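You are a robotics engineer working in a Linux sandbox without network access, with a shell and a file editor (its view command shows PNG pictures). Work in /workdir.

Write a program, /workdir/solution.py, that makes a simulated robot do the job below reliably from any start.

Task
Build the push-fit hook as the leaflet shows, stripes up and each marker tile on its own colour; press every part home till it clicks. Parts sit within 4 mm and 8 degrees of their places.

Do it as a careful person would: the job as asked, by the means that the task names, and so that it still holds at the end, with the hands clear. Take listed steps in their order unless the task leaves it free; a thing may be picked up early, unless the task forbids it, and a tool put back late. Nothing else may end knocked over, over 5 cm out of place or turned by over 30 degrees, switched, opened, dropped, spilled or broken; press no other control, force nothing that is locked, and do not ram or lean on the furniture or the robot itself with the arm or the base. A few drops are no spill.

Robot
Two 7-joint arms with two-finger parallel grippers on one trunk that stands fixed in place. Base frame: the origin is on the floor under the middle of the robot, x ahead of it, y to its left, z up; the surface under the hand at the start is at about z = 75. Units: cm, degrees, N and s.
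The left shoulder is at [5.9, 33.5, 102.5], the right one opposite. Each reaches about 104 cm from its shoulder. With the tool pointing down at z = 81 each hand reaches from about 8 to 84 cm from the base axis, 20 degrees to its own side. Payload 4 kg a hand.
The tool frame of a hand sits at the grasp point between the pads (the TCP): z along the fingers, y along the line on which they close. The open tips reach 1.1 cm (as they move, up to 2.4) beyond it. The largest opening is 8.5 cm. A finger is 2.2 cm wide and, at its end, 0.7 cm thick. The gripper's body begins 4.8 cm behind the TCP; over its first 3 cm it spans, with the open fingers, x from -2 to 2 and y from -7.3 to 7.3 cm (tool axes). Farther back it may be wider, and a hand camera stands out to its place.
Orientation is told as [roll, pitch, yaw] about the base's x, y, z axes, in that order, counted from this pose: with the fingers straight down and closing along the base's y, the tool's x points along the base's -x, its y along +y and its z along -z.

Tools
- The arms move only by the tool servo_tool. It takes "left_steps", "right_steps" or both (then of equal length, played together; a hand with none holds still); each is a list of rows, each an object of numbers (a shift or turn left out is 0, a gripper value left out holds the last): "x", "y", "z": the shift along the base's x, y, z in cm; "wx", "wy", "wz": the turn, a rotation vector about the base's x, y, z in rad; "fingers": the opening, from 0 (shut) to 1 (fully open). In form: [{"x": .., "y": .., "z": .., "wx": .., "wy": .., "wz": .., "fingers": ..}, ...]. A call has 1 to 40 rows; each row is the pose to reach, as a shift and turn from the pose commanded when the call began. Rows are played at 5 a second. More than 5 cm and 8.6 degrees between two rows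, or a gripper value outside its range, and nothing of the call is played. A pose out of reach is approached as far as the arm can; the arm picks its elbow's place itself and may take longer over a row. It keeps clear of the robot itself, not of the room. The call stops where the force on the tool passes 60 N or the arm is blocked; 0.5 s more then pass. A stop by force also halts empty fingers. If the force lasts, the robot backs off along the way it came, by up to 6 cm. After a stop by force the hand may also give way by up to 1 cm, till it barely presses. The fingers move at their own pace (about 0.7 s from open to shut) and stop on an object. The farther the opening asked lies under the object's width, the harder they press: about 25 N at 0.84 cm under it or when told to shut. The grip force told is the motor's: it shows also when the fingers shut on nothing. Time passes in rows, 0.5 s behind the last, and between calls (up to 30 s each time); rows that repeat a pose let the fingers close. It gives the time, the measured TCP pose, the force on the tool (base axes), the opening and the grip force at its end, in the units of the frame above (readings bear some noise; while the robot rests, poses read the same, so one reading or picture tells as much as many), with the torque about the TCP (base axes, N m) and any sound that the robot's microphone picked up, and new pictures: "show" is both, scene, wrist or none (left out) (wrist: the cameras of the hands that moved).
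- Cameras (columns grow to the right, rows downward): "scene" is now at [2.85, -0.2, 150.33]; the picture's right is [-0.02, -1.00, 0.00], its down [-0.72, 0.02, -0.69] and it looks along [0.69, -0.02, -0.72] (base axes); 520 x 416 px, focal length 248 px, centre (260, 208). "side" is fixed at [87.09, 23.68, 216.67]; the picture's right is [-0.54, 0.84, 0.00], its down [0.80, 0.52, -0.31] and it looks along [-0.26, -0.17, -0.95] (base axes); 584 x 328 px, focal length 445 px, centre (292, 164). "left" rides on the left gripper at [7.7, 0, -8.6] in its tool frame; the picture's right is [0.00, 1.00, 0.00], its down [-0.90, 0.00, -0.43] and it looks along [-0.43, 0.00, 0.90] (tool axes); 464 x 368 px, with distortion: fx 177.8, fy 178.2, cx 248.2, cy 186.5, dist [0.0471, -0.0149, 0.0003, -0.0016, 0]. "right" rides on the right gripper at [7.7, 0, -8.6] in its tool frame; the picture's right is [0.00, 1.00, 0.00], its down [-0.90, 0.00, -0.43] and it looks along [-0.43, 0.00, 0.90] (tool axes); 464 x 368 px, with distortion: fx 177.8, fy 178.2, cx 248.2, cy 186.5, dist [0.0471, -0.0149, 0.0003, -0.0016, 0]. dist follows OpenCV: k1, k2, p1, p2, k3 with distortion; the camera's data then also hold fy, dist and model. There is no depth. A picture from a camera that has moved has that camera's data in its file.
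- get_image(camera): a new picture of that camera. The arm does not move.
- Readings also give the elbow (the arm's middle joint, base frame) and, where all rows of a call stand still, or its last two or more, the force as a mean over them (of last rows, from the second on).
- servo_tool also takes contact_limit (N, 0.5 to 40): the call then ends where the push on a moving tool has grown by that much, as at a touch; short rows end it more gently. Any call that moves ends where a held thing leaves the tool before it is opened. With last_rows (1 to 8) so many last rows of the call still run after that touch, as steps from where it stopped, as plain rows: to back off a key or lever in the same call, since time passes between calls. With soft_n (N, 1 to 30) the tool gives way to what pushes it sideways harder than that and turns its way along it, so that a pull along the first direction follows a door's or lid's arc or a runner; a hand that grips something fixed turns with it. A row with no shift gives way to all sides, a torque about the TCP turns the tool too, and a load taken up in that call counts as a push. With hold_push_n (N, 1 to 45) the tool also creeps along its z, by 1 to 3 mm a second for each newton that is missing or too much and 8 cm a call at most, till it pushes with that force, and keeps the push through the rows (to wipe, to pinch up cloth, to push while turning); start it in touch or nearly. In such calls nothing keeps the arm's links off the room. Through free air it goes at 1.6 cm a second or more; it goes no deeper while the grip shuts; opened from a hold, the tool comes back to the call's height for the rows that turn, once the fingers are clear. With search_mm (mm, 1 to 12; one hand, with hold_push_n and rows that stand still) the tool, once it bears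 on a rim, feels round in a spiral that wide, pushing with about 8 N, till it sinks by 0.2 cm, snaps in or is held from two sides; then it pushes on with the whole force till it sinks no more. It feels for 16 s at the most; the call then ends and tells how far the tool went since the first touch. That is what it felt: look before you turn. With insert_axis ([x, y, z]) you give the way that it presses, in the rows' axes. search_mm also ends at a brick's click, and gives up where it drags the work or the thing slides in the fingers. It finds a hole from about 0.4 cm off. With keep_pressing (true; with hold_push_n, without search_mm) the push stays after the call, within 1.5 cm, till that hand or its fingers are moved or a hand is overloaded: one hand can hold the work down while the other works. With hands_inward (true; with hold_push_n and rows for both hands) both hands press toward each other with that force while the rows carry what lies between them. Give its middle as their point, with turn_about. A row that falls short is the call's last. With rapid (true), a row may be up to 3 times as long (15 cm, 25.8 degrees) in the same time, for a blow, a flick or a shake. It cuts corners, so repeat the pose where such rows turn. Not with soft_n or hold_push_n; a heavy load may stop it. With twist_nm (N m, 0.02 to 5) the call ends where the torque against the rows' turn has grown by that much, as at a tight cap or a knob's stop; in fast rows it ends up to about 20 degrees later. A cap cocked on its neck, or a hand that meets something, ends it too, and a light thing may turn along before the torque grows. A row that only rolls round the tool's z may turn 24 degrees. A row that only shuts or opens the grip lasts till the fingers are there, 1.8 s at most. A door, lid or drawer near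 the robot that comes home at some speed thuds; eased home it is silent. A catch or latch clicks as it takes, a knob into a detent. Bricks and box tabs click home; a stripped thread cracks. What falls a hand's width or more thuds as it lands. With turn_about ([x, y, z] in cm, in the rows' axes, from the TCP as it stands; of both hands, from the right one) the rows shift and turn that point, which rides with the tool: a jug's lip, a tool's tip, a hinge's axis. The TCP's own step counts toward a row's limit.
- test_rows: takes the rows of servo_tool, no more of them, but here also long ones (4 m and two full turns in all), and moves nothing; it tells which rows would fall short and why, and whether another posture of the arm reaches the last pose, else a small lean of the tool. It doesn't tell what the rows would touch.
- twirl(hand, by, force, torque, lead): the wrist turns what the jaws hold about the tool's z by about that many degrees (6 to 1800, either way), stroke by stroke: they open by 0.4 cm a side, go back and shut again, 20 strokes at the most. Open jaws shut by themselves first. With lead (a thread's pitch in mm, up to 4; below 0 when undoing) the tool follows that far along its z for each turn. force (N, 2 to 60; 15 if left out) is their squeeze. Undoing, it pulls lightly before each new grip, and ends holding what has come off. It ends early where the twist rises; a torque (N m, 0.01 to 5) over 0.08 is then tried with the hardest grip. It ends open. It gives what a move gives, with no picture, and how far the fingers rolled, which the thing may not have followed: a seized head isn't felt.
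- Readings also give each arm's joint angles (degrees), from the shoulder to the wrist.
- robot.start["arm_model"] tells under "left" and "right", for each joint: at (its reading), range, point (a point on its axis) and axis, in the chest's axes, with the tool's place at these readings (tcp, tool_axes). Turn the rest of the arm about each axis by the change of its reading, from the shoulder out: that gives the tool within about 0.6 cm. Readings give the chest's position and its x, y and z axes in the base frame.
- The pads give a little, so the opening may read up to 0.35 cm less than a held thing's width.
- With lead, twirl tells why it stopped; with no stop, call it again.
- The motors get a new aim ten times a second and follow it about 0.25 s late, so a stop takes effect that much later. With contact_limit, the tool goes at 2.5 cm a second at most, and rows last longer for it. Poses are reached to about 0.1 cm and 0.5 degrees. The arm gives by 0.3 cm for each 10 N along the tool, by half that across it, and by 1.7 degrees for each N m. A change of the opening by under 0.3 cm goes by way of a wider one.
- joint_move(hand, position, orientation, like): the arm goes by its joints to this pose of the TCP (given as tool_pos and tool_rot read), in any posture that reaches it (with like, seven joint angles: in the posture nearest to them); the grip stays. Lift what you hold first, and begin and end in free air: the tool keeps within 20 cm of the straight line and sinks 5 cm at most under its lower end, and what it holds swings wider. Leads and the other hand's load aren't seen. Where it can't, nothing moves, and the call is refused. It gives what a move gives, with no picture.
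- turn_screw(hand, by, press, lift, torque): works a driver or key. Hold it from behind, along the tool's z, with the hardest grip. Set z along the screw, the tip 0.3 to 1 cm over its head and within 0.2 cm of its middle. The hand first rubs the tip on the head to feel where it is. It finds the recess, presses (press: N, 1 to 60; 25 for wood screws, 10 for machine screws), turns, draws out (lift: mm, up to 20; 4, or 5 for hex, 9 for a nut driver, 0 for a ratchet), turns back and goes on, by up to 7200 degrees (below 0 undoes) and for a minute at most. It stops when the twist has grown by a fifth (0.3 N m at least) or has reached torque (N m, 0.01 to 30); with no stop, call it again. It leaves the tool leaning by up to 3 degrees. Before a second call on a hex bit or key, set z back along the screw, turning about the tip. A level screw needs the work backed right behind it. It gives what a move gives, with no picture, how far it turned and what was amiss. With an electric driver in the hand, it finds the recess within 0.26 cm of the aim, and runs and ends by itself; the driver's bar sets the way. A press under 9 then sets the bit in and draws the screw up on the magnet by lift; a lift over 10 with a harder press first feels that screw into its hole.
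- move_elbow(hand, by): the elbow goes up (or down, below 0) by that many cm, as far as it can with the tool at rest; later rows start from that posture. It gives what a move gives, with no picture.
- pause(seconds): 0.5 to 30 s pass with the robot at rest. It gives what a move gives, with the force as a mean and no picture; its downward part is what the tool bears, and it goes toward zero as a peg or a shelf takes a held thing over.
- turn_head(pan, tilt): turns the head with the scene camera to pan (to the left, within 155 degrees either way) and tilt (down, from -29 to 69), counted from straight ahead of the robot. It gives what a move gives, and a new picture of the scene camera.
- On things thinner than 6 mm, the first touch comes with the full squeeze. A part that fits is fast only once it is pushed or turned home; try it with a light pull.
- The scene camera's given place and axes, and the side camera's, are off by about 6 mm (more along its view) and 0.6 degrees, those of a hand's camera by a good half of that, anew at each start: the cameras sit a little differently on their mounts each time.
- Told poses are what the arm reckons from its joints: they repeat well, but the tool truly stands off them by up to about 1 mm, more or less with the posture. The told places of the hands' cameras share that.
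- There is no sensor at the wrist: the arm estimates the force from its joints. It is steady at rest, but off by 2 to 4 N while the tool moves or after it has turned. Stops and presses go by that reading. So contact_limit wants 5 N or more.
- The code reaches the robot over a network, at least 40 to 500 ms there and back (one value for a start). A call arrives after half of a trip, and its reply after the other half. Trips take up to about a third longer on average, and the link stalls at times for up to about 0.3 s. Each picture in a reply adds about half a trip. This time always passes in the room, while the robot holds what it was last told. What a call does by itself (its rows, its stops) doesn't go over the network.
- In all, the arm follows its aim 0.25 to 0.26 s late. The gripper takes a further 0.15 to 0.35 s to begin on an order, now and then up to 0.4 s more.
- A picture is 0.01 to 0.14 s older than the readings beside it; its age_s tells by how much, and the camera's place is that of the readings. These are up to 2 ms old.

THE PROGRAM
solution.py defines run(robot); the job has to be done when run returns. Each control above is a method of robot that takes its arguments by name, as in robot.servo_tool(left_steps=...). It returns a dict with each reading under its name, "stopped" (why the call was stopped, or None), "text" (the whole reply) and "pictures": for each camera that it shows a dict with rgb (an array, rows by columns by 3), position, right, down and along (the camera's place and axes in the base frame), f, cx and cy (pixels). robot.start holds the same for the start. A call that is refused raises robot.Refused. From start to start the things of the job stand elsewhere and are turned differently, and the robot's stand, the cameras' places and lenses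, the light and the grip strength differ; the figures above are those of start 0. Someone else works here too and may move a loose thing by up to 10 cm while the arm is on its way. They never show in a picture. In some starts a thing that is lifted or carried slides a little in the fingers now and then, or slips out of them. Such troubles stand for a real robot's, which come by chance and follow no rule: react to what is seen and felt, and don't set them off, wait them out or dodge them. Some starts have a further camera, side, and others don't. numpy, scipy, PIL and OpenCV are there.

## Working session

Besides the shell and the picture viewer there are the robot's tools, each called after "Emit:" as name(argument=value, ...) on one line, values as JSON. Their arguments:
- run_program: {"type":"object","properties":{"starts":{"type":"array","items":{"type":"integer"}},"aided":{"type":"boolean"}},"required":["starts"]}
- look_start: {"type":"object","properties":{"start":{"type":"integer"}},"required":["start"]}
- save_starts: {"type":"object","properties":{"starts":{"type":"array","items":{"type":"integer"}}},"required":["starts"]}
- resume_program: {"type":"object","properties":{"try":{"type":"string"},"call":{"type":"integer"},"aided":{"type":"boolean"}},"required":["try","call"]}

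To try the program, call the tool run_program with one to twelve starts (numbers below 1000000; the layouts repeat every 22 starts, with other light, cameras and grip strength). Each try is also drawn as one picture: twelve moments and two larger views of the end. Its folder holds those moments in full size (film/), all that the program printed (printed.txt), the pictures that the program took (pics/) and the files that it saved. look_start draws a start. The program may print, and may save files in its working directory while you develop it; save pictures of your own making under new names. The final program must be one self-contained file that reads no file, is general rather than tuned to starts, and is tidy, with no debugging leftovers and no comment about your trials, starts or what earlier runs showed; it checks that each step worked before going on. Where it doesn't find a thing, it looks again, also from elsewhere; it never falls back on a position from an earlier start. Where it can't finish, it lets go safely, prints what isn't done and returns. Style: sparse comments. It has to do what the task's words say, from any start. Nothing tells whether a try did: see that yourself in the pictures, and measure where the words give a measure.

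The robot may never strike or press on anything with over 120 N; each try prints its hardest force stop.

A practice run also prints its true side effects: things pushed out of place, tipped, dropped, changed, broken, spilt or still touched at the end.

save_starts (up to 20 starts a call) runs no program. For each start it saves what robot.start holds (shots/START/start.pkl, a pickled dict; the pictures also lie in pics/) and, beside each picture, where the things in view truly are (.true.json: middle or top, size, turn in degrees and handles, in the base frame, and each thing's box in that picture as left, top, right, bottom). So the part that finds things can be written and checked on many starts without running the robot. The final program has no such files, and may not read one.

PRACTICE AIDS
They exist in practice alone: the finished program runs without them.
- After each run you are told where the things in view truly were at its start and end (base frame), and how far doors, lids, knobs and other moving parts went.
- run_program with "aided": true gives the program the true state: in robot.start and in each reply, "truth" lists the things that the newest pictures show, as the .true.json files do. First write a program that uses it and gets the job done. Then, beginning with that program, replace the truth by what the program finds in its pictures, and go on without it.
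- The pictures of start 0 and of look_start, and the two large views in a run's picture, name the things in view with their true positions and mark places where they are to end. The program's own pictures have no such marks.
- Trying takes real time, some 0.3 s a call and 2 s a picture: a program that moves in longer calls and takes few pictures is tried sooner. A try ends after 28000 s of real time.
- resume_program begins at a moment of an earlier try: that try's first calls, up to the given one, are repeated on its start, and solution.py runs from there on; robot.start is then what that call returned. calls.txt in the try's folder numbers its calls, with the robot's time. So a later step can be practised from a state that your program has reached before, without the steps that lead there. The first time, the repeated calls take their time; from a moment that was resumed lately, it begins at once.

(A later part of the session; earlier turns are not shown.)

View /workdir/dev/ends022b.png

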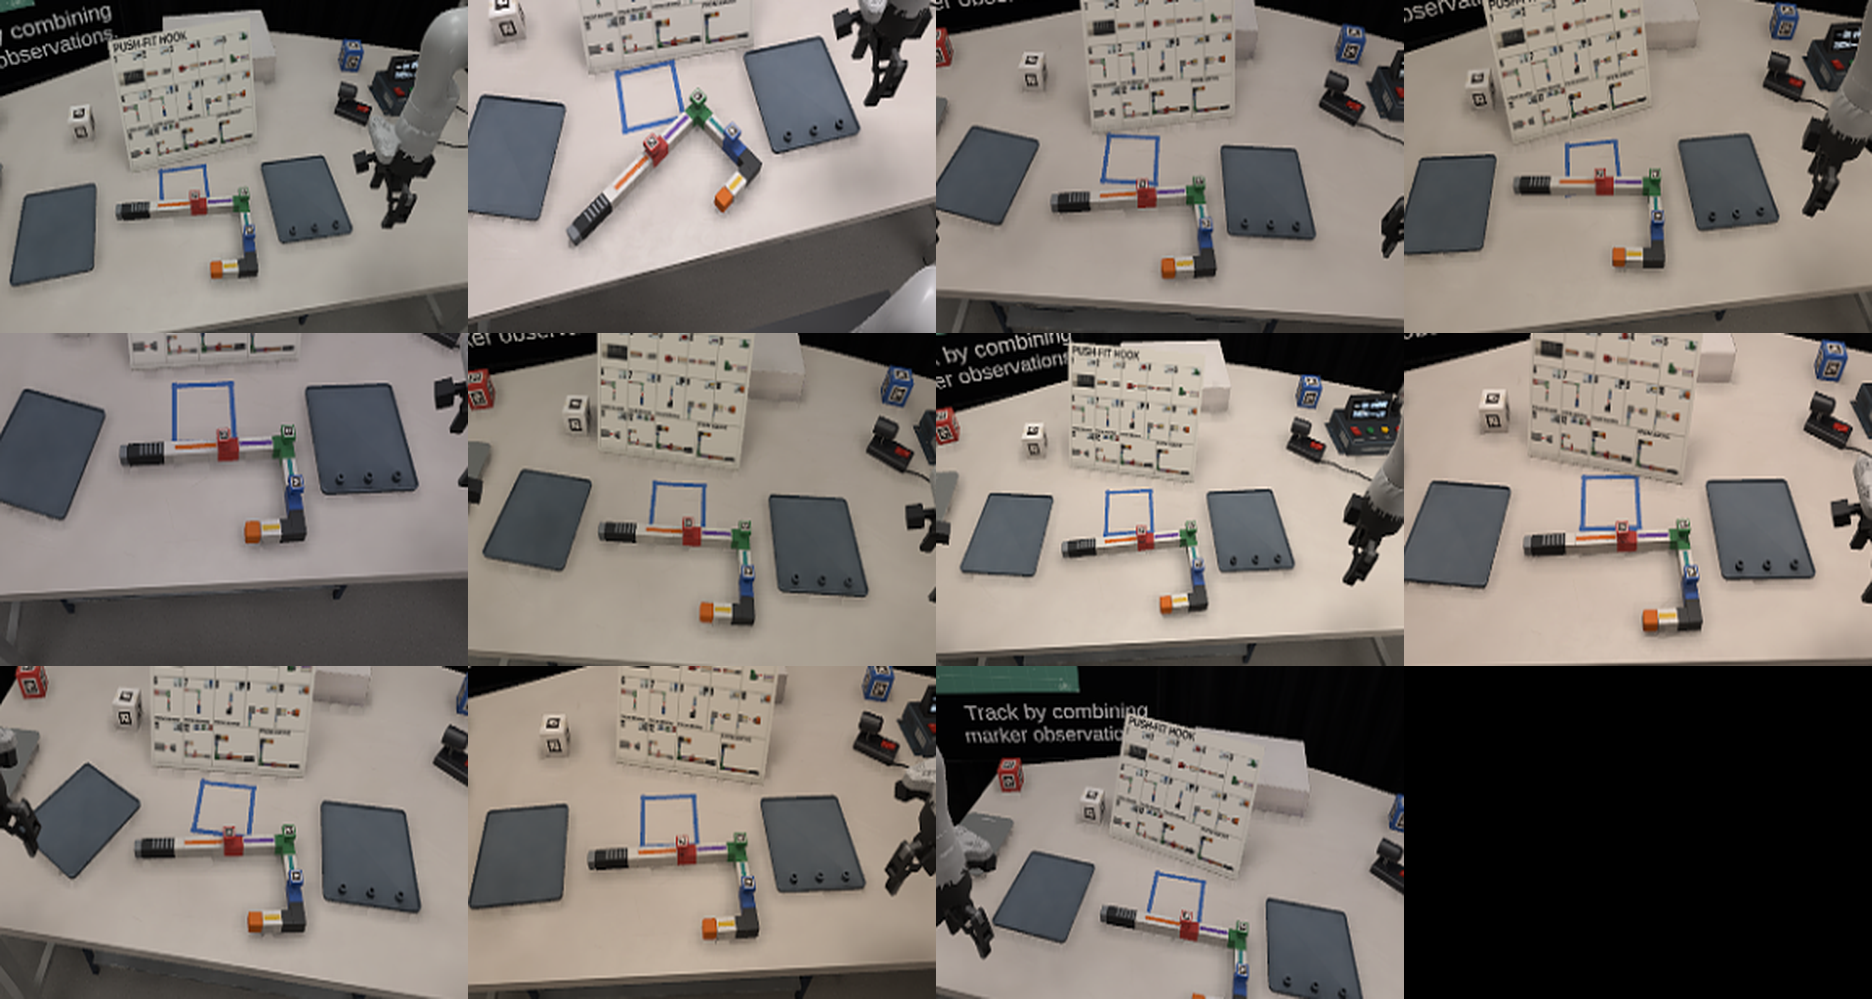

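View /workdir/dev/s203.png

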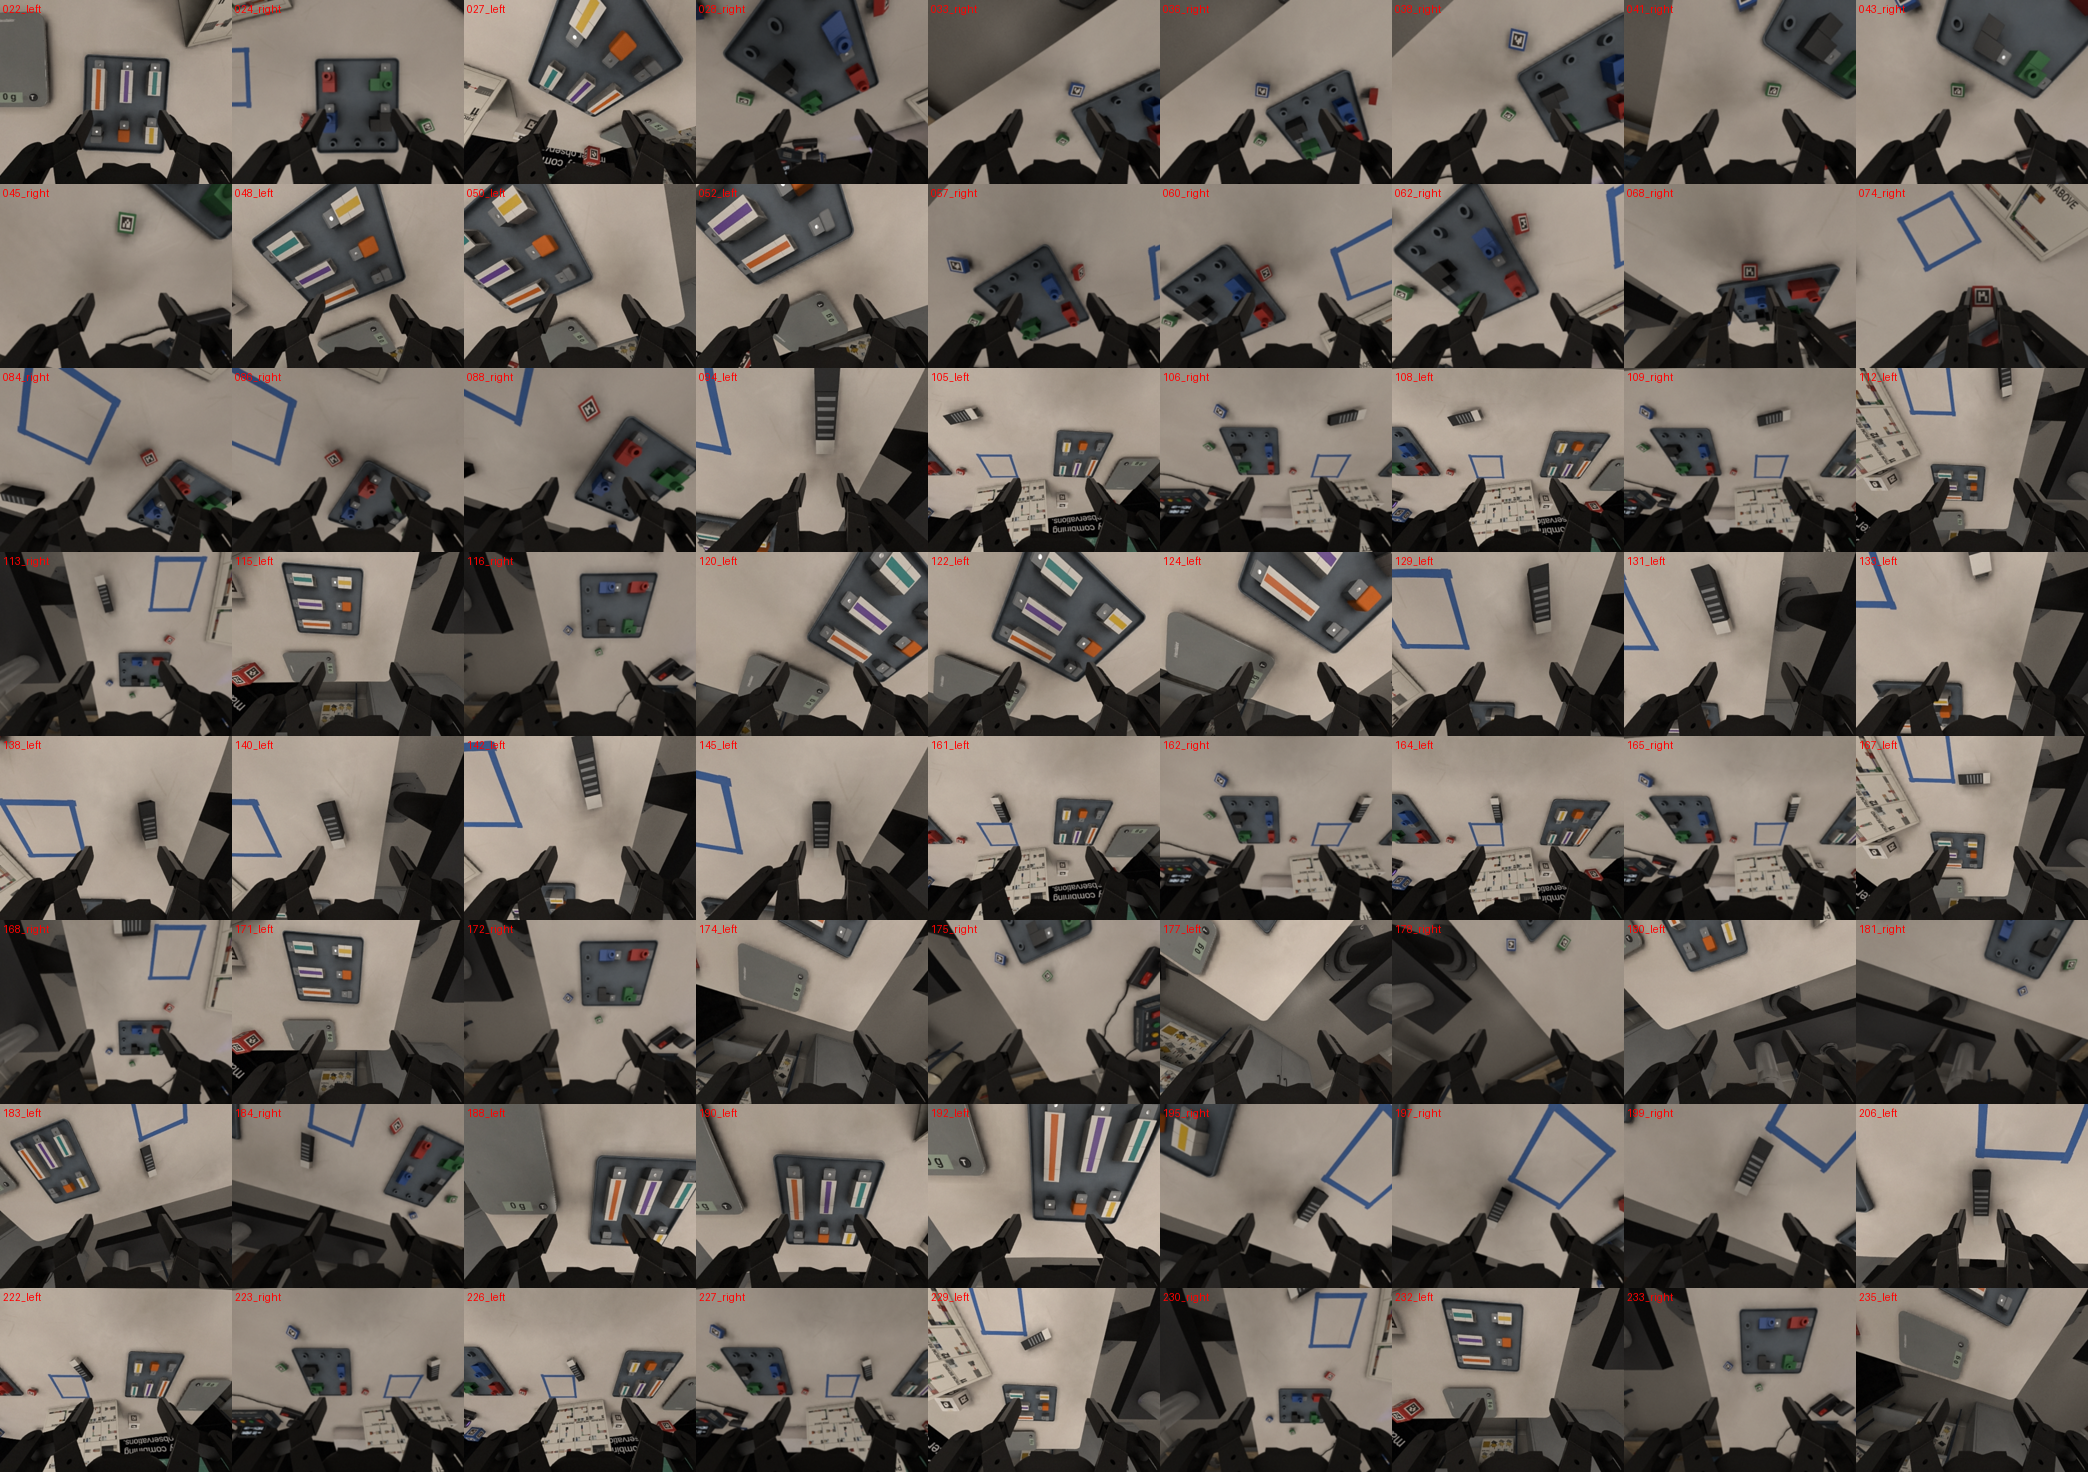

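```bash
cd /workdir && cat dev/calls.py | head -30; OMP_NUM_THREADS=1 python dev/calls.py 022_start203 143 162; echo; OMP_NUM_THREADS=1 python dev/calls.py 022_start203 204 223; grep -n "def \|^class " solution.py | sed -n '95,220p'
```

```text
import sys,glob,json,os,numpy as np
from scipy.spatial.transform import Rotation
run,a,b=sys.argv[1],int(sys.argv[2]),int(sys.argv[3])
P=sorted(glob.glob('/workdir/runs/%s/pics/*.json'%run)); P=[p for p in P if not os.path.basename(p).startswith('000')]
k=0
M=np.c_[[0,1,0],[-.9026,0,-.4305],[-.4305,0,.9026]]
for l in open('/workdir/runs/%s/calls.txt'%run):
    n=int(l.split()[0]); x=''
    if 'get_image' in l:
        j=json.load(open(P[k])); j=j.get('camera',j) if isinstance(j.get('camera'),dict) else j
        R=np.c_[j['right'],j['down'],j['along']]@M.T; t=np.array(j['position'])-R@[7.7,0,-8.6]
        x='%s tcp %s rot %s'%(os.path.basename(P[k])[:-5],t.round(1),Rotation.from_matrix(R@np.diag([-1,1,-1])).as_euler('xyz',degrees=True).round(0)); k+=1
    if a<=n<=b: print(l.strip(),x)
143 292.6 s get_image 171_left tcp [ 52.  42. 102.] rot [-0.  0. 90.]
144 293.1 s get_image 172_right tcp [ 52.1 -42.  102. ] rot [ -0.  -0. -90.]
145 295.6 s servo_tool 
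146 295.9 s get_image 174_left tcp [ 56.1  59.9 101.9] rot [  0.  -0. 110.]
147 296.4 s get_image 175_right tcp [ 56.  -60.  102.1] rot [  -0.    0. -110.]
148 299.0 s servo_tool 
149 299.3 s get_image 177_left tcp [ 36.1  56.  102. ] rot [ -0.   0. 130.]
150 299.8 s get_image 178_right tcp [ 36.1 -56.  102. ] rot [   0.   -0. -130.]
151 302.8 s servo_tool 
152 303.1 s get_image 180_left tcp [ 38.1  30.  102. ] rot [  0.  -0. 160.]
153 303.5 s get_image 181_right tcp [ 38.1 -30.1 102. ] rot [  -0.    0. -160.]
154 306.1 s servo_tool 
155 306.4 s get_image 183_left tcp [ 52.1  14.  101.9] rot [ -0.  -0. 160.]
156 306.8 s get_image 184_right tcp [ 52.  -14.  101.9] rot [  -0.   -0. -160.]
157 313.1 s joint_move 
158 315.3 s servo_tool 
159 315.6 s get_image 188_left tcp [67.4 46.6 85.9] rot [ -0.  -0. 180.]
160 317.6 s servo_tool 
161 317.9 s get_image 190_left tcp [67.3 36.4 86. ] rot [  0.  -0. 180.]
162 319.9 s servo_tool 

204 405.4 s servo_tool 
205 405.7 s get_image 238_left tcp [ 36.   55.9 101.9] rot [ -0.  -0. 130.]
206 406.2 s get_image 239_right tcp [ 36.1 -56.  101.9] rot [   0.   -0. -130.]
207 409.1 s servo_tool 
208 409.5 s get_image 241_left tcp [ 38.1  30.1 101.9] rot [  0.  -0. 160.]
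209 409.9 s get_image 242_right tcp [ 38.  -30.1 102. ] rot [  -0.    0. -160.]
210 412.5 s servo_tool 
211 412.8 s get_image 245_left tcp [ 52.1  14.  102. ] rot [  0.  -0. 160.]
212 413.2 s get_image 246_right tcp [ 52.1 -14.  102. ] rot [   0.   -0. -160.]
213 418.5 s joint_move 
214 419.9 s servo_tool 
215 420.2 s get_image 249_left tcp [67.5 46.4 85.9] rot [ -0.   0. 180.]
216 422.1 s servo_tool 
217 422.4 s get_image 251_left tcp [67.4 36.5 86. ] rot [  0.  -0. 180.]
218 424.4 s servo_tool 
219 424.7 s get_image 253_left tcp [58.4 41.5 86. ] rot [  0.  -0. 180.]
220 427.0 s servo_tool 
221 429.4 s joint_move 
222 430.8 s servo_tool 
223 431.3 s get_image 257_left tcp [60.3 15.  86. ] rot [ -0.  -0. 180.]
879:def sweep(hand, A, B):
893:def within_reach(hand, T):
900:def carry_path(hand, A, B):
910:class Arms:
911:    def __init__(self, robot):
918:    def call(self, tool, **arguments):
929:    def pose(self, hand):
934:    def width(self, hand):
937:    def look(self, hand):
941:    def follow(self, paths, speed=20.0, opening=None, **options):
963:    def move(self, hand, *poses, **options):
970:    def feel(self, hand, goal, force, speed=2.5):
975:    def search_down(self, hand):
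978:    def settle(self, hand, goal):
985:    def open(self, hand, width):
989:    def grip(self, hand, width):
994:    def check_grips(self):
1001:    def rise(self, hand):
1005:    def swing(self, hand, T):
1015:    def detour(self, hand, T):
1019:    def rest(self, hand):
1023:    def make_way(self, hand, *goals):
1031:    def travel(self, hand, goal, opening=None):
1054:def hand_planes(width, play):
1058:def hand_points(width, play=0.0):
1068:def clearance(planes, T, points):
1073:def closeness(gaps, least, ample):
1078:def cheapest_first(costs):
1084:class Grasps:
1087:    def __init__(self, shape):
1101:class ArmModel:
1104:    def __init__(self, hand, T, width):
1109:    def gap_to(self, other, offset=np.zeros(3)):
1117:def staged(name):
1121:def working_zone(names):
1132:def on_grid(values, points):
1139:class Scene:
1142:    def __init__(self):
1150:    def built(self):
1154:    def to_come(self):
1157:    def group(self, names):
1162:    def merge(self, name):
1167:    def split(self, name, pose):
1177:    def grasps(self, name):
1182:    def middle(self, name):
1185:    def solids(self, *without):
1188:    def solids_around(self, member):
1192:    def part_points(self, *without):
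1196:    def obstacles(self, *without):
1201:    def gap_to_leaflet(self, points):
1208:    def search_area(self):
1211:    def map_room(self, views):
1219:    def grasp_costs(self, name, T, wanted=True):
1243:    def carry_costs(self, name, T):
1250:    def spare_spot(self, name, keep_free, near):
1258:    def plan_carry(self, name, goals, keep_free, detour):
1264:        def edge(a, b):
1287:    def plan_drag(self, name):
1295:        def room_on(way):
1302:    def plan_touch(self, point, detour):
1314:    def plan_join(self, name, margin, detour):
1342:    def has_room(self, site, names):
1345:    def plan_site(self):
1372:def over_tray(hand, tray, height, yaw, pitch):
1377:def nearest_views(views, point, count=3):
1382:class Eyes:
1385:    def __init__(self, arms, scene):
1389:    def tour(self, stations):
1397:    def survey(self, doubted, wide):
1411:    def calibrate(self, overview):
1438:    def find_all(self, views, doubted, trusted):
1452:    def seek(self, name, views, trusted):
1462:    def close_views(self, around, stations=((0, -5), (0, 5), (9, 0))):
1477:    def inspect(self, name, around, least=GOOD_FIT):
1494:    def track(self, name, views):
1504:    def track_host(self, name, views):
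1511:    def gaping_joint(self):
1528:    def in_hand(self, hand, name, held, view):
1548:class Job:
1549:    def __init__(self, robot):
1555:    def build(self):
1577:    def review(self):
1598:    def add(self, name, setbacks):
1615:    def is_entered(self, name):
1623:    def lay_out_work(self, name):
1635:    def zone(self):
1638:    def clear(self, zone, spared):
1647:    def stand_aside(self, name):
1651:    def examine(self, name):
1655:    def read_tile(self, name):
1663:    def bring(self, name, goals, finish):
1682:    def drag_clear(self, name):
1692:    def hover(self, hand, name, grasp):
1699:    def take(self, hand, name, grasp):
1708:    def carry(self, hand, target):
1721:    def look_in_hand(self, hand):
1726:    def set_down(self, hand, target):
1741:    def release(self, *hands):
1752:    def let_go(self):
1770:    def withdraw(self):
1775:    def join(self, name, margin):
1801:    def push_home(self, holder, pusher):
1804:        def seat():
1807:        def gap():
1810:        def advance(distance, **options):
1832:    def aim_tile(self, hand, target):
1845:    def insert_tile(self, hand, target):
1848:        def height():
1867:    def press_tile(self, name):
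1881:def run(robot):
```

```bash
cd /workdir && OMP_NUM_THREADS=1 python dev/calls.py 022_start203 118 135; echo; OMP_NUM_THREADS=1 python dev/calls.py 022_start203 174 191; sed -n 1084,1100p solution.py; sed -n 1219,1286p solution.py; sed -n 1546,1889p solution.py
```

```text
118 239.2 s get_image 142_left tcp [45.6  4.6 86. ] rot [ 0.  0. 90.]
119 244.3 s servo_tool 
120 244.6 s get_image 145_left tcp [45.5 -4.  82.6] rot [  0.  -0. 102.]
121 247.8 s servo_tool 
122 250.1 s servo_tool 
123 251.7 s servo_tool 
124 255.9 s servo_tool 
125 257.2 s pause 
126 258.8 s servo_tool 
127 260.4 s servo_tool 
128 261.8 s servo_tool 
129 265.4 s joint_move 
130 266.6 s servo_tool 
131 277.6 s joint_move 
132 278.8 s servo_tool 
133 280.7 s servo_tool 
134 281.0 s get_image 161_left tcp [ 48.1  24.  102. ] rot [  0. -12.  -0.]
135 281.5 s get_image 162_right tcp [ 48.1 -24.1 101.9] rot [ -0. -12.   0.]

174 343.1 s joint_move 
175 345.2 s servo_tool 
176 345.5 s get_image 206_left tcp [53.8  4.4 82.7] rot [  -0.    0. -177.]
177 348.7 s servo_tool 
178 350.5 s servo_tool 
179 352.1 s servo_tool 
180 355.1 s servo_tool 
181 356.4 s pause 
182 358.0 s servo_tool 
183 359.6 s servo_tool 
184 361.0 s servo_tool 
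185 370.2 s joint_move 
186 371.5 s servo_tool 
187 384.1 s joint_move 
188 385.3 s servo_tool 
189 387.2 s servo_tool 
190 387.5 s get_image 222_left tcp [ 48.1  24.  102. ] rot [  0. -12.   0.]
191 388.0 s get_image 223_right tcp [ 48.1 -24.  102. ] rot [  0. -12.  -0.]
class Grasps:
    """All the hand poses, in a shape's frame, that pinch it without touching it elsewhere."""

    def __init__(self, shape):
        entries, points, can_tip = [], shape.points, len(shape.attitudes) > 1
        angles, plays = (range(0, 360, 15), (PLAY, 0.35)) if can_tip else (range(120, 241, 15), (PLAY,))
        for frame, width, cost in shape.pinches:
            planes = hand_planes(width + 0.4, PLAY - 0.2)
            near = points[np.linalg.norm(points - frame[:3, 3], axis=1) < 11][::2]
            for angle, flip, depth in itertools.product(angles, (0, 180), (1.05, 0.75, 0.45, 0.15)):
                T = frame @ turn(Y, angle) @ turn(Z, flip) @ shift(z=depth - finger_reach(width))
                if clearance(planes, T, near) > 0.12:
                    entries += [(T, frame[:3, 3], width, play, cost + 2.5 * (1.05 - depth) ** 2 + 4 * (PLAY - play))
                                for play in plays]
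        self.poses, self.centres, self.widths, self.plays, self.costs = map(np.array, zip(*entries))


    def grasp_costs(self, name, T, wanted=True):
        """For each hand, how awkward each grasp is with the part at that pose."""
        grasps = self.grasps(name)
        hands = T @ grasps.poses
        tilt, roll = np.degrees([np.arccos(np.clip(-hands[:, 2, 2], -1, 1)), np.arcsin(np.clip(hands[:, 2, 1], -1, 1))])
        costs = np.full((2, len(hands)), np.inf)
        obstacles, usable = self.obstacles(name), (tilt < 65) & (abs(roll) < 40) & wanted
        for width, play in set(zip(grasps.widths, grasps.plays)):
            some = np.flatnonzero(usable & (grasps.widths == width) & (grasps.plays == play))
            corners = np.vstack([corners for _, corners in hand_solids(np.eye(4), width, play)])
            corners = corners @ hands[some, :3, :3].transpose(0, 2, 1) + hands[some, None, :3, 3]
            cost = grasps.costs[some] + (tilt[some] / 40) ** 2 + (roll[some] / 20) ** 2
            cost += 2 * closeness(self.gap_to_leaflet(corners).min(1), 1.5, 5)
            floor = floor_at(apply(T, self.shapes[name].middle), self.trays)
            cost[corners[..., 2].min(1) < floor + 0.25] = np.inf
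            cost += closeness(corners[:, -40:, 2].min(1) - floor, 1.2, 3)
            reach = np.max([[strain(hand, shift(z=z) @ hands[some]) for hand in HANDS] for z in (0, HOVER)], axis=0)
            planes = hand_planes(width - 0.6, play + 0.3)
            for k in np.flatnonzero(np.isfinite(cost + reach.min(0))):
                near = obstacles[((obstacles > corners[k].min(0) - 1) & (obstacles < corners[k].max(0) + 1)).all(1)]
                cost[k] += closeness(clearance(planes, hands[some[k]], near), 0.15, 0.9)
            costs[:, some] = cost + reach
        return costs

    def carry_costs(self, name, T):
        grasps = self.grasps(name)
        lever = np.linalg.norm(grasps.centres - self.shapes[name].balance_point, axis=1)
        wrists = np.array([posture(hand, T @ grasps.poses)[6] for hand in HANDS])
        crossing = 2 * closeness(np.array([[T[1, 3] * SIDE[hand]] for hand in HANDS]), -36, -20)
        return self.grasp_costs(name, T, lever < lever.min() + 5) + 0.3 * (lever - lever.min()) + crossing, wrists

    def spare_spot(self, name, keep_free, near):
        """A roomy place for a part, off the given points and not far from another."""
        taken = np.vstack([self.obstacles(name), keep_free])
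        room = np.minimum(self.room, cKDTree(taken[:, :2]).query(GRID[..., :2], distance_upper_bound=12)[0])
        distance = np.linalg.norm(GRID[..., :2] - near[:2], axis=-1)
        merit = np.minimum(room, self.shapes[name].size / 2 + 5) - 0.12 * distance
        return GRID[np.unravel_index(merit.argmax(), merit.shape)]

    def plan_carry(self, name, goals, keep_free, detour):
        """The first move (hand, grasp, pose of the part) on the cheapest way to one of the goals, if any."""
        shape, poses = self.shapes[name], [self.poses[name], *goals]
        nodes = [self.carry_costs(name, T) for T in poses]
        nodes[0][0][:] += [detour(hand, poses[0] @ self.grasps(name).poses) / 400 for hand in HANDS]

        def edge(a, b):
            return nodes[a][0] + nodes[b][0] + ((nodes[a][1] - nodes[b][1]) / 150) ** 2 + 4

        remaining = np.r_[np.inf, np.zeros(len(goals))]
        if min(edge(0, b).min() for b in range(1, len(poses))) > 14:
            spot = self.spare_spot(name, keep_free, MIDFIELD)
            if shape.marker is None:
                ways = shape.attitudes[:5]
            else:
                ways = [np.eye(4)] + [turn(X, angle) @ turn(Z, yaw) for angle in (48, 90) for yaw in range(0, 360, 90)]
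            stops = [resting_pose(shape, turn(Z, yaw) @ way, spot) for way in ways for yaw in range(0, 360, 45)]
            poses += stops
            nodes += [self.carry_costs(name, T) for T in stops]
            edges = np.array([[edge(a, b).min() for b in range(len(poses))] for a in range(len(poses))])
            remaining = np.r_[remaining, np.full(len(stops), np.inf)]
            for _ in range(3):
                remaining = np.minimum(remaining, (edges + remaining).min(1))
        for b, h, k in cheapest_first(np.array([edge(0, b) + remaining[b] for b in range(1, len(poses))])):
            grasp, target = self.grasps(name).poses[k], poses[b + 1]
            if np.isfinite(strain(HANDS[h], carry_path(HANDS[h], poses[0] @ grasp, target @ grasp))).all():
                return HANDS[h], k, target
        return None



class Job:
    def __init__(self, robot):
        self.arms, self.scene = Arms(robot), Scene()
        self.eyes = Eyes(self.arms, self.scene)
        self.site = None
        self.held = {}  # for a gripping hand, the part and its pose in the hand's frame

    def build(self):
        arms, scene = self.arms, self.scene
        tries, surveyed = dict.fromkeys(SHAPES, 0), False
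        while scene.to_come and tries[scene.to_come[0]] < ATTEMPTS:
            name = scene.to_come[0]
            try:
                if not surveyed:
                    self.eyes.survey(name, wide=tries[name] > 1)
                    surveyed = True
                self.add(name, tries[name])
            except Setback as setback:
                print(f"{name}: {setback}")
                surveyed = False
                self.let_go()
            tries[name] += 1
            if arms.clicked:
                scene.merge(name)
            if arms.popped or not scene.to_come:
                with contextlib.suppress(Setback):
                    self.review()
            arms.clicked = False

    def review(self):
        """Finds an open joint. One that has popped need not gape, so each is pressed again until one clicks."""
        arms, scene = self.arms, self.scene
        hands, arms.popped, arms.clicked = arms.popped, [], False
        gaping = self.eyes.gaping_joint()
        if gaping:
            scene.split(*gaping)
        elif hands:
            joints = {name: min(apart(T, scene.poses[HANDLE] @ PLACES[name])[0] for T in hands)
                      for name in scene.built[1:] if name not in TILES}
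            for name in sorted(joints, key=joints.get):
                scene.split(name, scene.poses[HANDLE] @ PLACES[name])
                try:
                    self.join(name, HAND_GAP)
                except Setback:
                    self.let_go()
                scene.merge(name)
                if arms.clicked or arms.popped:
                    return
            print("A joint may be loose: it was heard to pop, and none clicked again.")

    def add(self, name, setbacks):
        scene = self.scene
        for needed in (HANDLE, name):
            if needed not in scene.poses:
                raise Setback(f"the {needed} was not found")
        if not self.is_entered(name):
            self.lay_out_work(name)
            if name in TILES:
                self.read_tile(name)
                self.bring(name, [scene.poses[HANDLE] @ PLACES[name]], self.insert_tile)
            else:
                self.bring(name, [scene.poses[HANDLE] @ staged(name)], self.set_down)
        if name not in TILES:
            self.join(name, HAND_GAP + 0.2 * min(setbacks, 4))
        elif not self.arms.clicked:
            self.press_tile(name)

    def is_entered(self, name):
        """Whether a part lies on the way into its place."""
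        offset = inv(self.scene.poses[HANDLE] @ PLACES[name]) @ self.scene.poses[name]
        x, y, z = offset[:3, 3]
        if name in TILES:
            return np.hypot(x, y) < 0.5 and z < PEG - 0.4 and abs(heading(offset)) < 6 and tilt_of(offset) < 15
        return -RUN_UP - 0.8 < x < 0.4 and np.hypot(y, z) < 0.8 and apart(offset, np.eye(4))[1] < 10

    def lay_out_work(self, name):
        """Sees that the work lies where the part can be joined, with no loose part in the way."""
        scene, work = self.scene, self.scene.poses[HANDLE]
        in_place = self.site is not None and apart(work, self.site)[0] < 3 and apart(work, self.site)[1] < 8
        if in_place and scene.has_room(work, [name]):
            self.clear(apply(work, working_zone(scene.built + [name])), name)
            return
        self.site = scene.plan_site()
        self.clear(self.zone, None)
        self.bring(HANDLE, [self.site], self.set_down)

    @property
    def zone(self):
        return apply(self.site, working_zone(SHAPES))

    def clear(self, zone, spared):
        scene = self.scene
        for name in [name for name in scene.poses if name not in (HANDLE, spared)]:
            corners = apply(scene.poses[name], scene.shapes[name].corners)
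            in_the_way = cKDTree(zone[:, :2]).query(corners[:, :2])[0].min() < 1.5
            if in_the_way and floor_at(scene.middle(name), scene.trays) == TABLE:
                self.examine(name)
                self.stand_aside(name)

    def stand_aside(self, name):
        spot = self.scene.spare_spot(name, self.zone, self.scene.middle(name))
        self.bring(name, [resting_pose(SHAPES[name], turn(Z, yaw), spot) for yaw in range(0, 360, 30)], self.set_down)

    def examine(self, name):
        if not self.eyes.inspect(name, self.scene.middle(name)):
            raise Setback(f"the {name} is not where it was")

    def read_tile(self, name):
        for _ in range(3):
            self.examine(name)
            if self.scene.marker_read[name]:
                return
            self.stand_aside(name)
        raise Setback(f"the marker of the {name} cannot be read")

    def bring(self, name, goals, finish):
        """Takes a part to one of the goals, if need be by way of the table to turn it or change hands."""
        scene = self.scene
        for _ in range(8):
            plan = scene.plan_carry(name, goals, self.zone, self.arms.detour)
            if plan is None:
                self.drag_clear(name)
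                continue
            hand, grasp, target = plan
            self.arms.make_way(hand, *(T @ scene.grasps(name).poses[grasp] for T in (scene.poses[name], target)))
            if self.eyes.track(name, [self.hover(hand, name, grasp)]):
                self.take(hand, name, grasp)
                self.carry(hand, target)
                if not any(target is goal for goal in goals):
                    self.set_down(hand, target)
                elif finish(hand, target):
                    return
        raise Setback(f"the {name} does not get to its place")

    def drag_clear(self, name):
        """Slides a part that cannot be gripped toward free room, with the fingertips on its top."""
        arms, (top, way) = self.arms, self.scene.plan_drag(name)
        hand, T = self.scene.plan_touch(top, arms.detour)
        arms.travel(hand, shift(z=HOVER) @ T, 0.3)
        if arms.feel(hand, shift(z=-0.7) @ T, 6) > 0.2:
            arms.follow({hand: [shift(*way) @ arms.pose(hand)]}, 2.5)
        arms.follow({hand: [shift(z=HOVER) @ arms.pose(hand)]}, 10)
        self.examine(name)

    def hover(self, hand, name, grasp):
        """Brings the opened hand over a grasp and takes a picture."""
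        grasps = self.scene.grasps(name)
        above = shift(z=HOVER) @ self.scene.poses[name] @ grasps.poses[grasp]
        self.arms.travel(hand, above, grasps.widths[grasp] + 2 * grasps.plays[grasp])
        return self.arms.look(hand)

    def take(self, hand, name, grasp):
        arms, grasps = self.arms, self.scene.grasps(name)
        goal = self.scene.poses[name] @ grasps.poses[grasp]
        arms.follow({hand: [shift(z=HOVER - 1.5) @ goal, goal]}, contact_limit=8)
        if apart(arms.pose(hand), goal)[0] > 0.3:
            raise Setback(f"the {hand} hand met something on its way down to the {name}")
        arms.grip(hand, grasps.widths[grasp])
        self.held[hand] = name, inv(grasps.poses[grasp])

    def carry(self, hand, target):
        """Lifts the held part clear of what lies on its way and stops over the target."""
        arms, scene, (name, held) = self.arms, self.scene, self.held[hand]
        path = carry_path(hand, arms.pose(hand), target @ inv(held))
        body = np.vstack([apply(held, scene.shapes[name].corners), hand_points(arms.width(hand))[::3]])
        swept, obstacles = np.vstack([apply(T, body)[:, :2] for T in path]), scene.obstacles(name)
        level = obstacles[cKDTree(swept).query(obstacles[:, :2])[0] < 3, 2].max(initial=TABLE + 1) + 2.4
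        if abs(apply(held, scene.shapes[name].balance_point)[0]) > 1.2:  # held off its middle, it could swing down
            level += min(np.ptp(scene.shapes[name].corners[:, 0]) - 2.5, 6)
        path = [within_reach(hand, shift(z=max(level - apply(T, body)[:, 2].min(), 2.0)) @ T) for T in path]
        arms.move(hand, shift(z=2.0) @ arms.pose(hand), path[0], speed=8)
        arms.move(hand, *path[1:])

    def look_in_hand(self, hand):
        view = self.arms.look(hand)
        self.held[hand] = self.held[hand][0], self.eyes.in_hand(hand, *self.held[hand], view)
        return view

    def set_down(self, hand, target):
        """Lowers the held part to the table and lets go; True if it then lies at the target."""
        self.look_in_hand(hand)
        arms, scene, (name, held) = self.arms, self.scene, self.held[hand]
        goal, tipped = target @ inv(held), max(tilt_of(scene.poses[name]), tilt_of(target)) > 10
        arms.move(hand, at_height(goal, max(arms.pose(hand)[2, 3], goal[2, 3] + 1)))
        left = arms.feel(hand, shift(z=-0.15) @ goal, 7)
        arms.check_grips()
        self.release(hand)
        scene.poses[name] = target
        if left > 0.7 or tipped:
            self.examine(name)
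        distance, angle = apart(scene.poses[name], target)
        return distance < 0.7 and angle < 8

    def release(self, *hands):
        arms = self.arms
        for hand in hands:
            if hand in self.held:
                name, held = self.held.pop(hand)
                self.scene.poses[name] = arms.pose(hand) @ held
            arms.open(hand, arms.width(hand) + 2 * PLAY)
        if HANDLE in self.scene.poses and tilt_of(self.scene.poses[HANDLE]) < 10:
            self.scene.poses[HANDLE] = lying(self.scene.poses[HANDLE])
        arms.follow({hand: [shift(z=HOVER) @ arms.pose(hand)] for hand in hands}, speed=10)

    def let_go(self):
        """Puts what is carried down at a spare spot, opens the hands and raises them."""
        arms, scene = self.arms, self.scene
        arms.call("pause", seconds=0.5)  # fingers that have lost their part take a moment to shut
        for hand, (name, held) in self.held.items():
            corners = apply(arms.pose(hand) @ held, scene.shapes[name].corners)
            if arms.width(hand) > 0.5 and corners[:, 2].min() > TABLE + 0.9:
                spot = scene.spare_spot(name, self.zone, corners.mean(0))
                down = shift(*spot[:2] - corners.mean(0)[:2], TABLE - corners[:, 2].min()) @ arms.pose(hand)
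                with contextlib.suppress(Setback):
                    arms.make_way(hand, down)
                    arms.move(hand, at_height(arms.pose(hand), TABLE + 13), at_height(down, TABLE + 13))
                arms.feel(hand, at_height(arms.pose(hand), down[2, 3]), 7)
        if arms.gripping:
            self.release(*arms.gripping)
        for hand in sorted(HANDS, key=lambda hand: -arms.pose(hand)[2, 3]):
            arms.rise(hand)

    def withdraw(self):
        self.let_go()
        for hand in HANDS:
            self.arms.rest(hand)

    def join(self, name, margin):
        """One hand holds the work while the other slides the part's plug in."""
        arms, scene, eyes = self.arms, self.scene, self.eyes
        holder, hold, pusher, push = scene.plan_join(name, margin, arms.detour)
        views = [self.hover(holder, HANDLE, hold)]
        if not eyes.track(HANDLE, views):
            views = [self.hover(holder, HANDLE, hold)]
            eyes.track(HANDLE, views)
        self.take(holder, HANDLE, hold)
        views.append(self.hover(pusher, name, push))
        eyes.track(name, views[1:])
        eyes.track(HANDLE, views)
        if not self.is_entered(name):
            raise Setback(f"the {name} has moved")
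        self.take(pusher, name, push)
        views.append(arms.look(pusher))
        T = lying(arms.pose(pusher) @ self.held[pusher][1])
        quality, seen = refine(scene.shapes[name], T, views[2:], scene.solids(name), GRIPPED, SPANS[3:])
        scene.poses[name] = seen if quality > GOOD_FIT else T
        eyes.track_host(name, views[1:])
        for hand, body in ((holder, HANDLE), (pusher, name)):
            self.held[hand] = body, inv(arms.pose(hand)) @ scene.poses[body]
        self.push_home(holder, pusher)
        self.release(pusher, holder)
        eyes.track(HANDLE, [arms.look(holder)])

    def push_home(self, holder, pusher):
        arms, (name, held) = self.arms, self.held[pusher]

        def seat():
            return lying(arms.pose(holder) @ self.held[holder][1] @ PLACES[name])

        def gap():
            return -(inv(seat()) @ arms.pose(pusher) @ held)[0, 3]

        def advance(distance, **options):
            arms.follow({pusher: [shift(*distance * along) @ arms.pose(pusher)]}, 2.5, **options)
            arms.check_grips()

        along, was_home = seat()[:3, 0], gap() < 0.4
        for sideways, up in ((0, 0), (0.15, 0), (-0.15, 0), (0, 0.12), (0.3, 0), (-0.3, 0)):
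            if gap() > PLUG - 0.5:
                arms.move(pusher, seat() @ shift(-PLUG - 0.4, sideways, up) @ inv(held), speed=3)
                advance(PLUG - 0.2, contact_limit=9)
        if gap() > PLUG - 0.5:
            raise Setback("the plug does not enter the socket")
        overshoot = -gap()  # the arms give, so the force grows with it
        for stroke in (gap() + 1.0, 0.7, 0.7, 0.7, 0.7):
            if not arms.clicked:
                advance(stroke)
                overshoot += stroke
        advance(-max(overshoot - 0.3, 0))
        if not arms.clicked:
            if not was_home:
                advance(gap() - RUN_UP, contact_limit=5)
            raise Setback("the joint did not click home")

    def aim_tile(self, hand, target):
        """The hand's pose with the held tile seated, from one picture of the tile and its boss."""
        arms, scene, (name, held) = self.arms, self.scene, self.held[hand]
        if not scene.marker_read[name]:
            raise Setback("it is not known which way the marker is turned")
        goal = target @ inv(held)
        arms.move(hand, shift(*-1.2 * goal[:2, 0], PEG + 2.0) @ goal)
        view = self.look_in_hand(hand)
        scene.poses[name] = arms.pose(hand) @ self.held[hand][1]
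        self.eyes.track(HANDLE, [view])
        self.eyes.track_host(name, [view])
        return scene.poses[HANDLE] @ PLACES[name] @ inv(self.held[hand][1])

    def insert_tile(self, hand, target):
        arms = self.arms

        def height():
            return arms.pose(hand)[2, 3] - goal[2, 3]

        for _ in range(3):
            goal = self.aim_tile(hand, target)
            arms.settle(hand, shift(z=PEG + 0.4) @ goal)
            arms.feel(hand, shift(z=0.35) @ goal, 6, 1.0)
            if height() > PEG / 2:
                arms.search_down(hand)
            arms.check_grips()
            for stroke in (height() + 0.3, 0.3):
                if not arms.clicked and height() < PEG / 2:
                    arms.feel(hand, shift(z=-stroke) @ arms.pose(hand), 15, 1.5)
            if arms.clicked or height() < 0.3:
                self.release(hand)
                return True
            arms.move(hand, at_height(arms.pose(hand), goal[2, 3] + PEG + 1), speed=5)
        raise Setback("the peg does not enter its hole")

    def press_tile(self, name):
        """Presses a tile that stands in its hole with the closed fingertips."""
        arms, scene = self.arms, self.scene
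        hand, T = scene.plan_touch(apply(scene.poses[HANDLE] @ PLACES[name], 0.6 * Z), arms.detour)
        arms.travel(hand, shift(z=3) @ T, 0.3)
        for force in (12, 25):
            if not arms.clicked:
                arms.feel(hand, shift(z=-1.0) @ T, force, 1.5)
        arms.follow({hand: [shift(z=HOVER) @ T]}, 10)
        arms.open(hand, 5.0)
        if not arms.clicked:
            raise Setback("the tile did not click home")


def run(robot):
    job = Job(robot)
    for step in (job.build, job.withdraw):
        try:
            step()
        except Setback as setback:
            print(setback)
    if job.scene.to_come:
        print("Not fitted:", ", ".join(job.scene.to_come))
```

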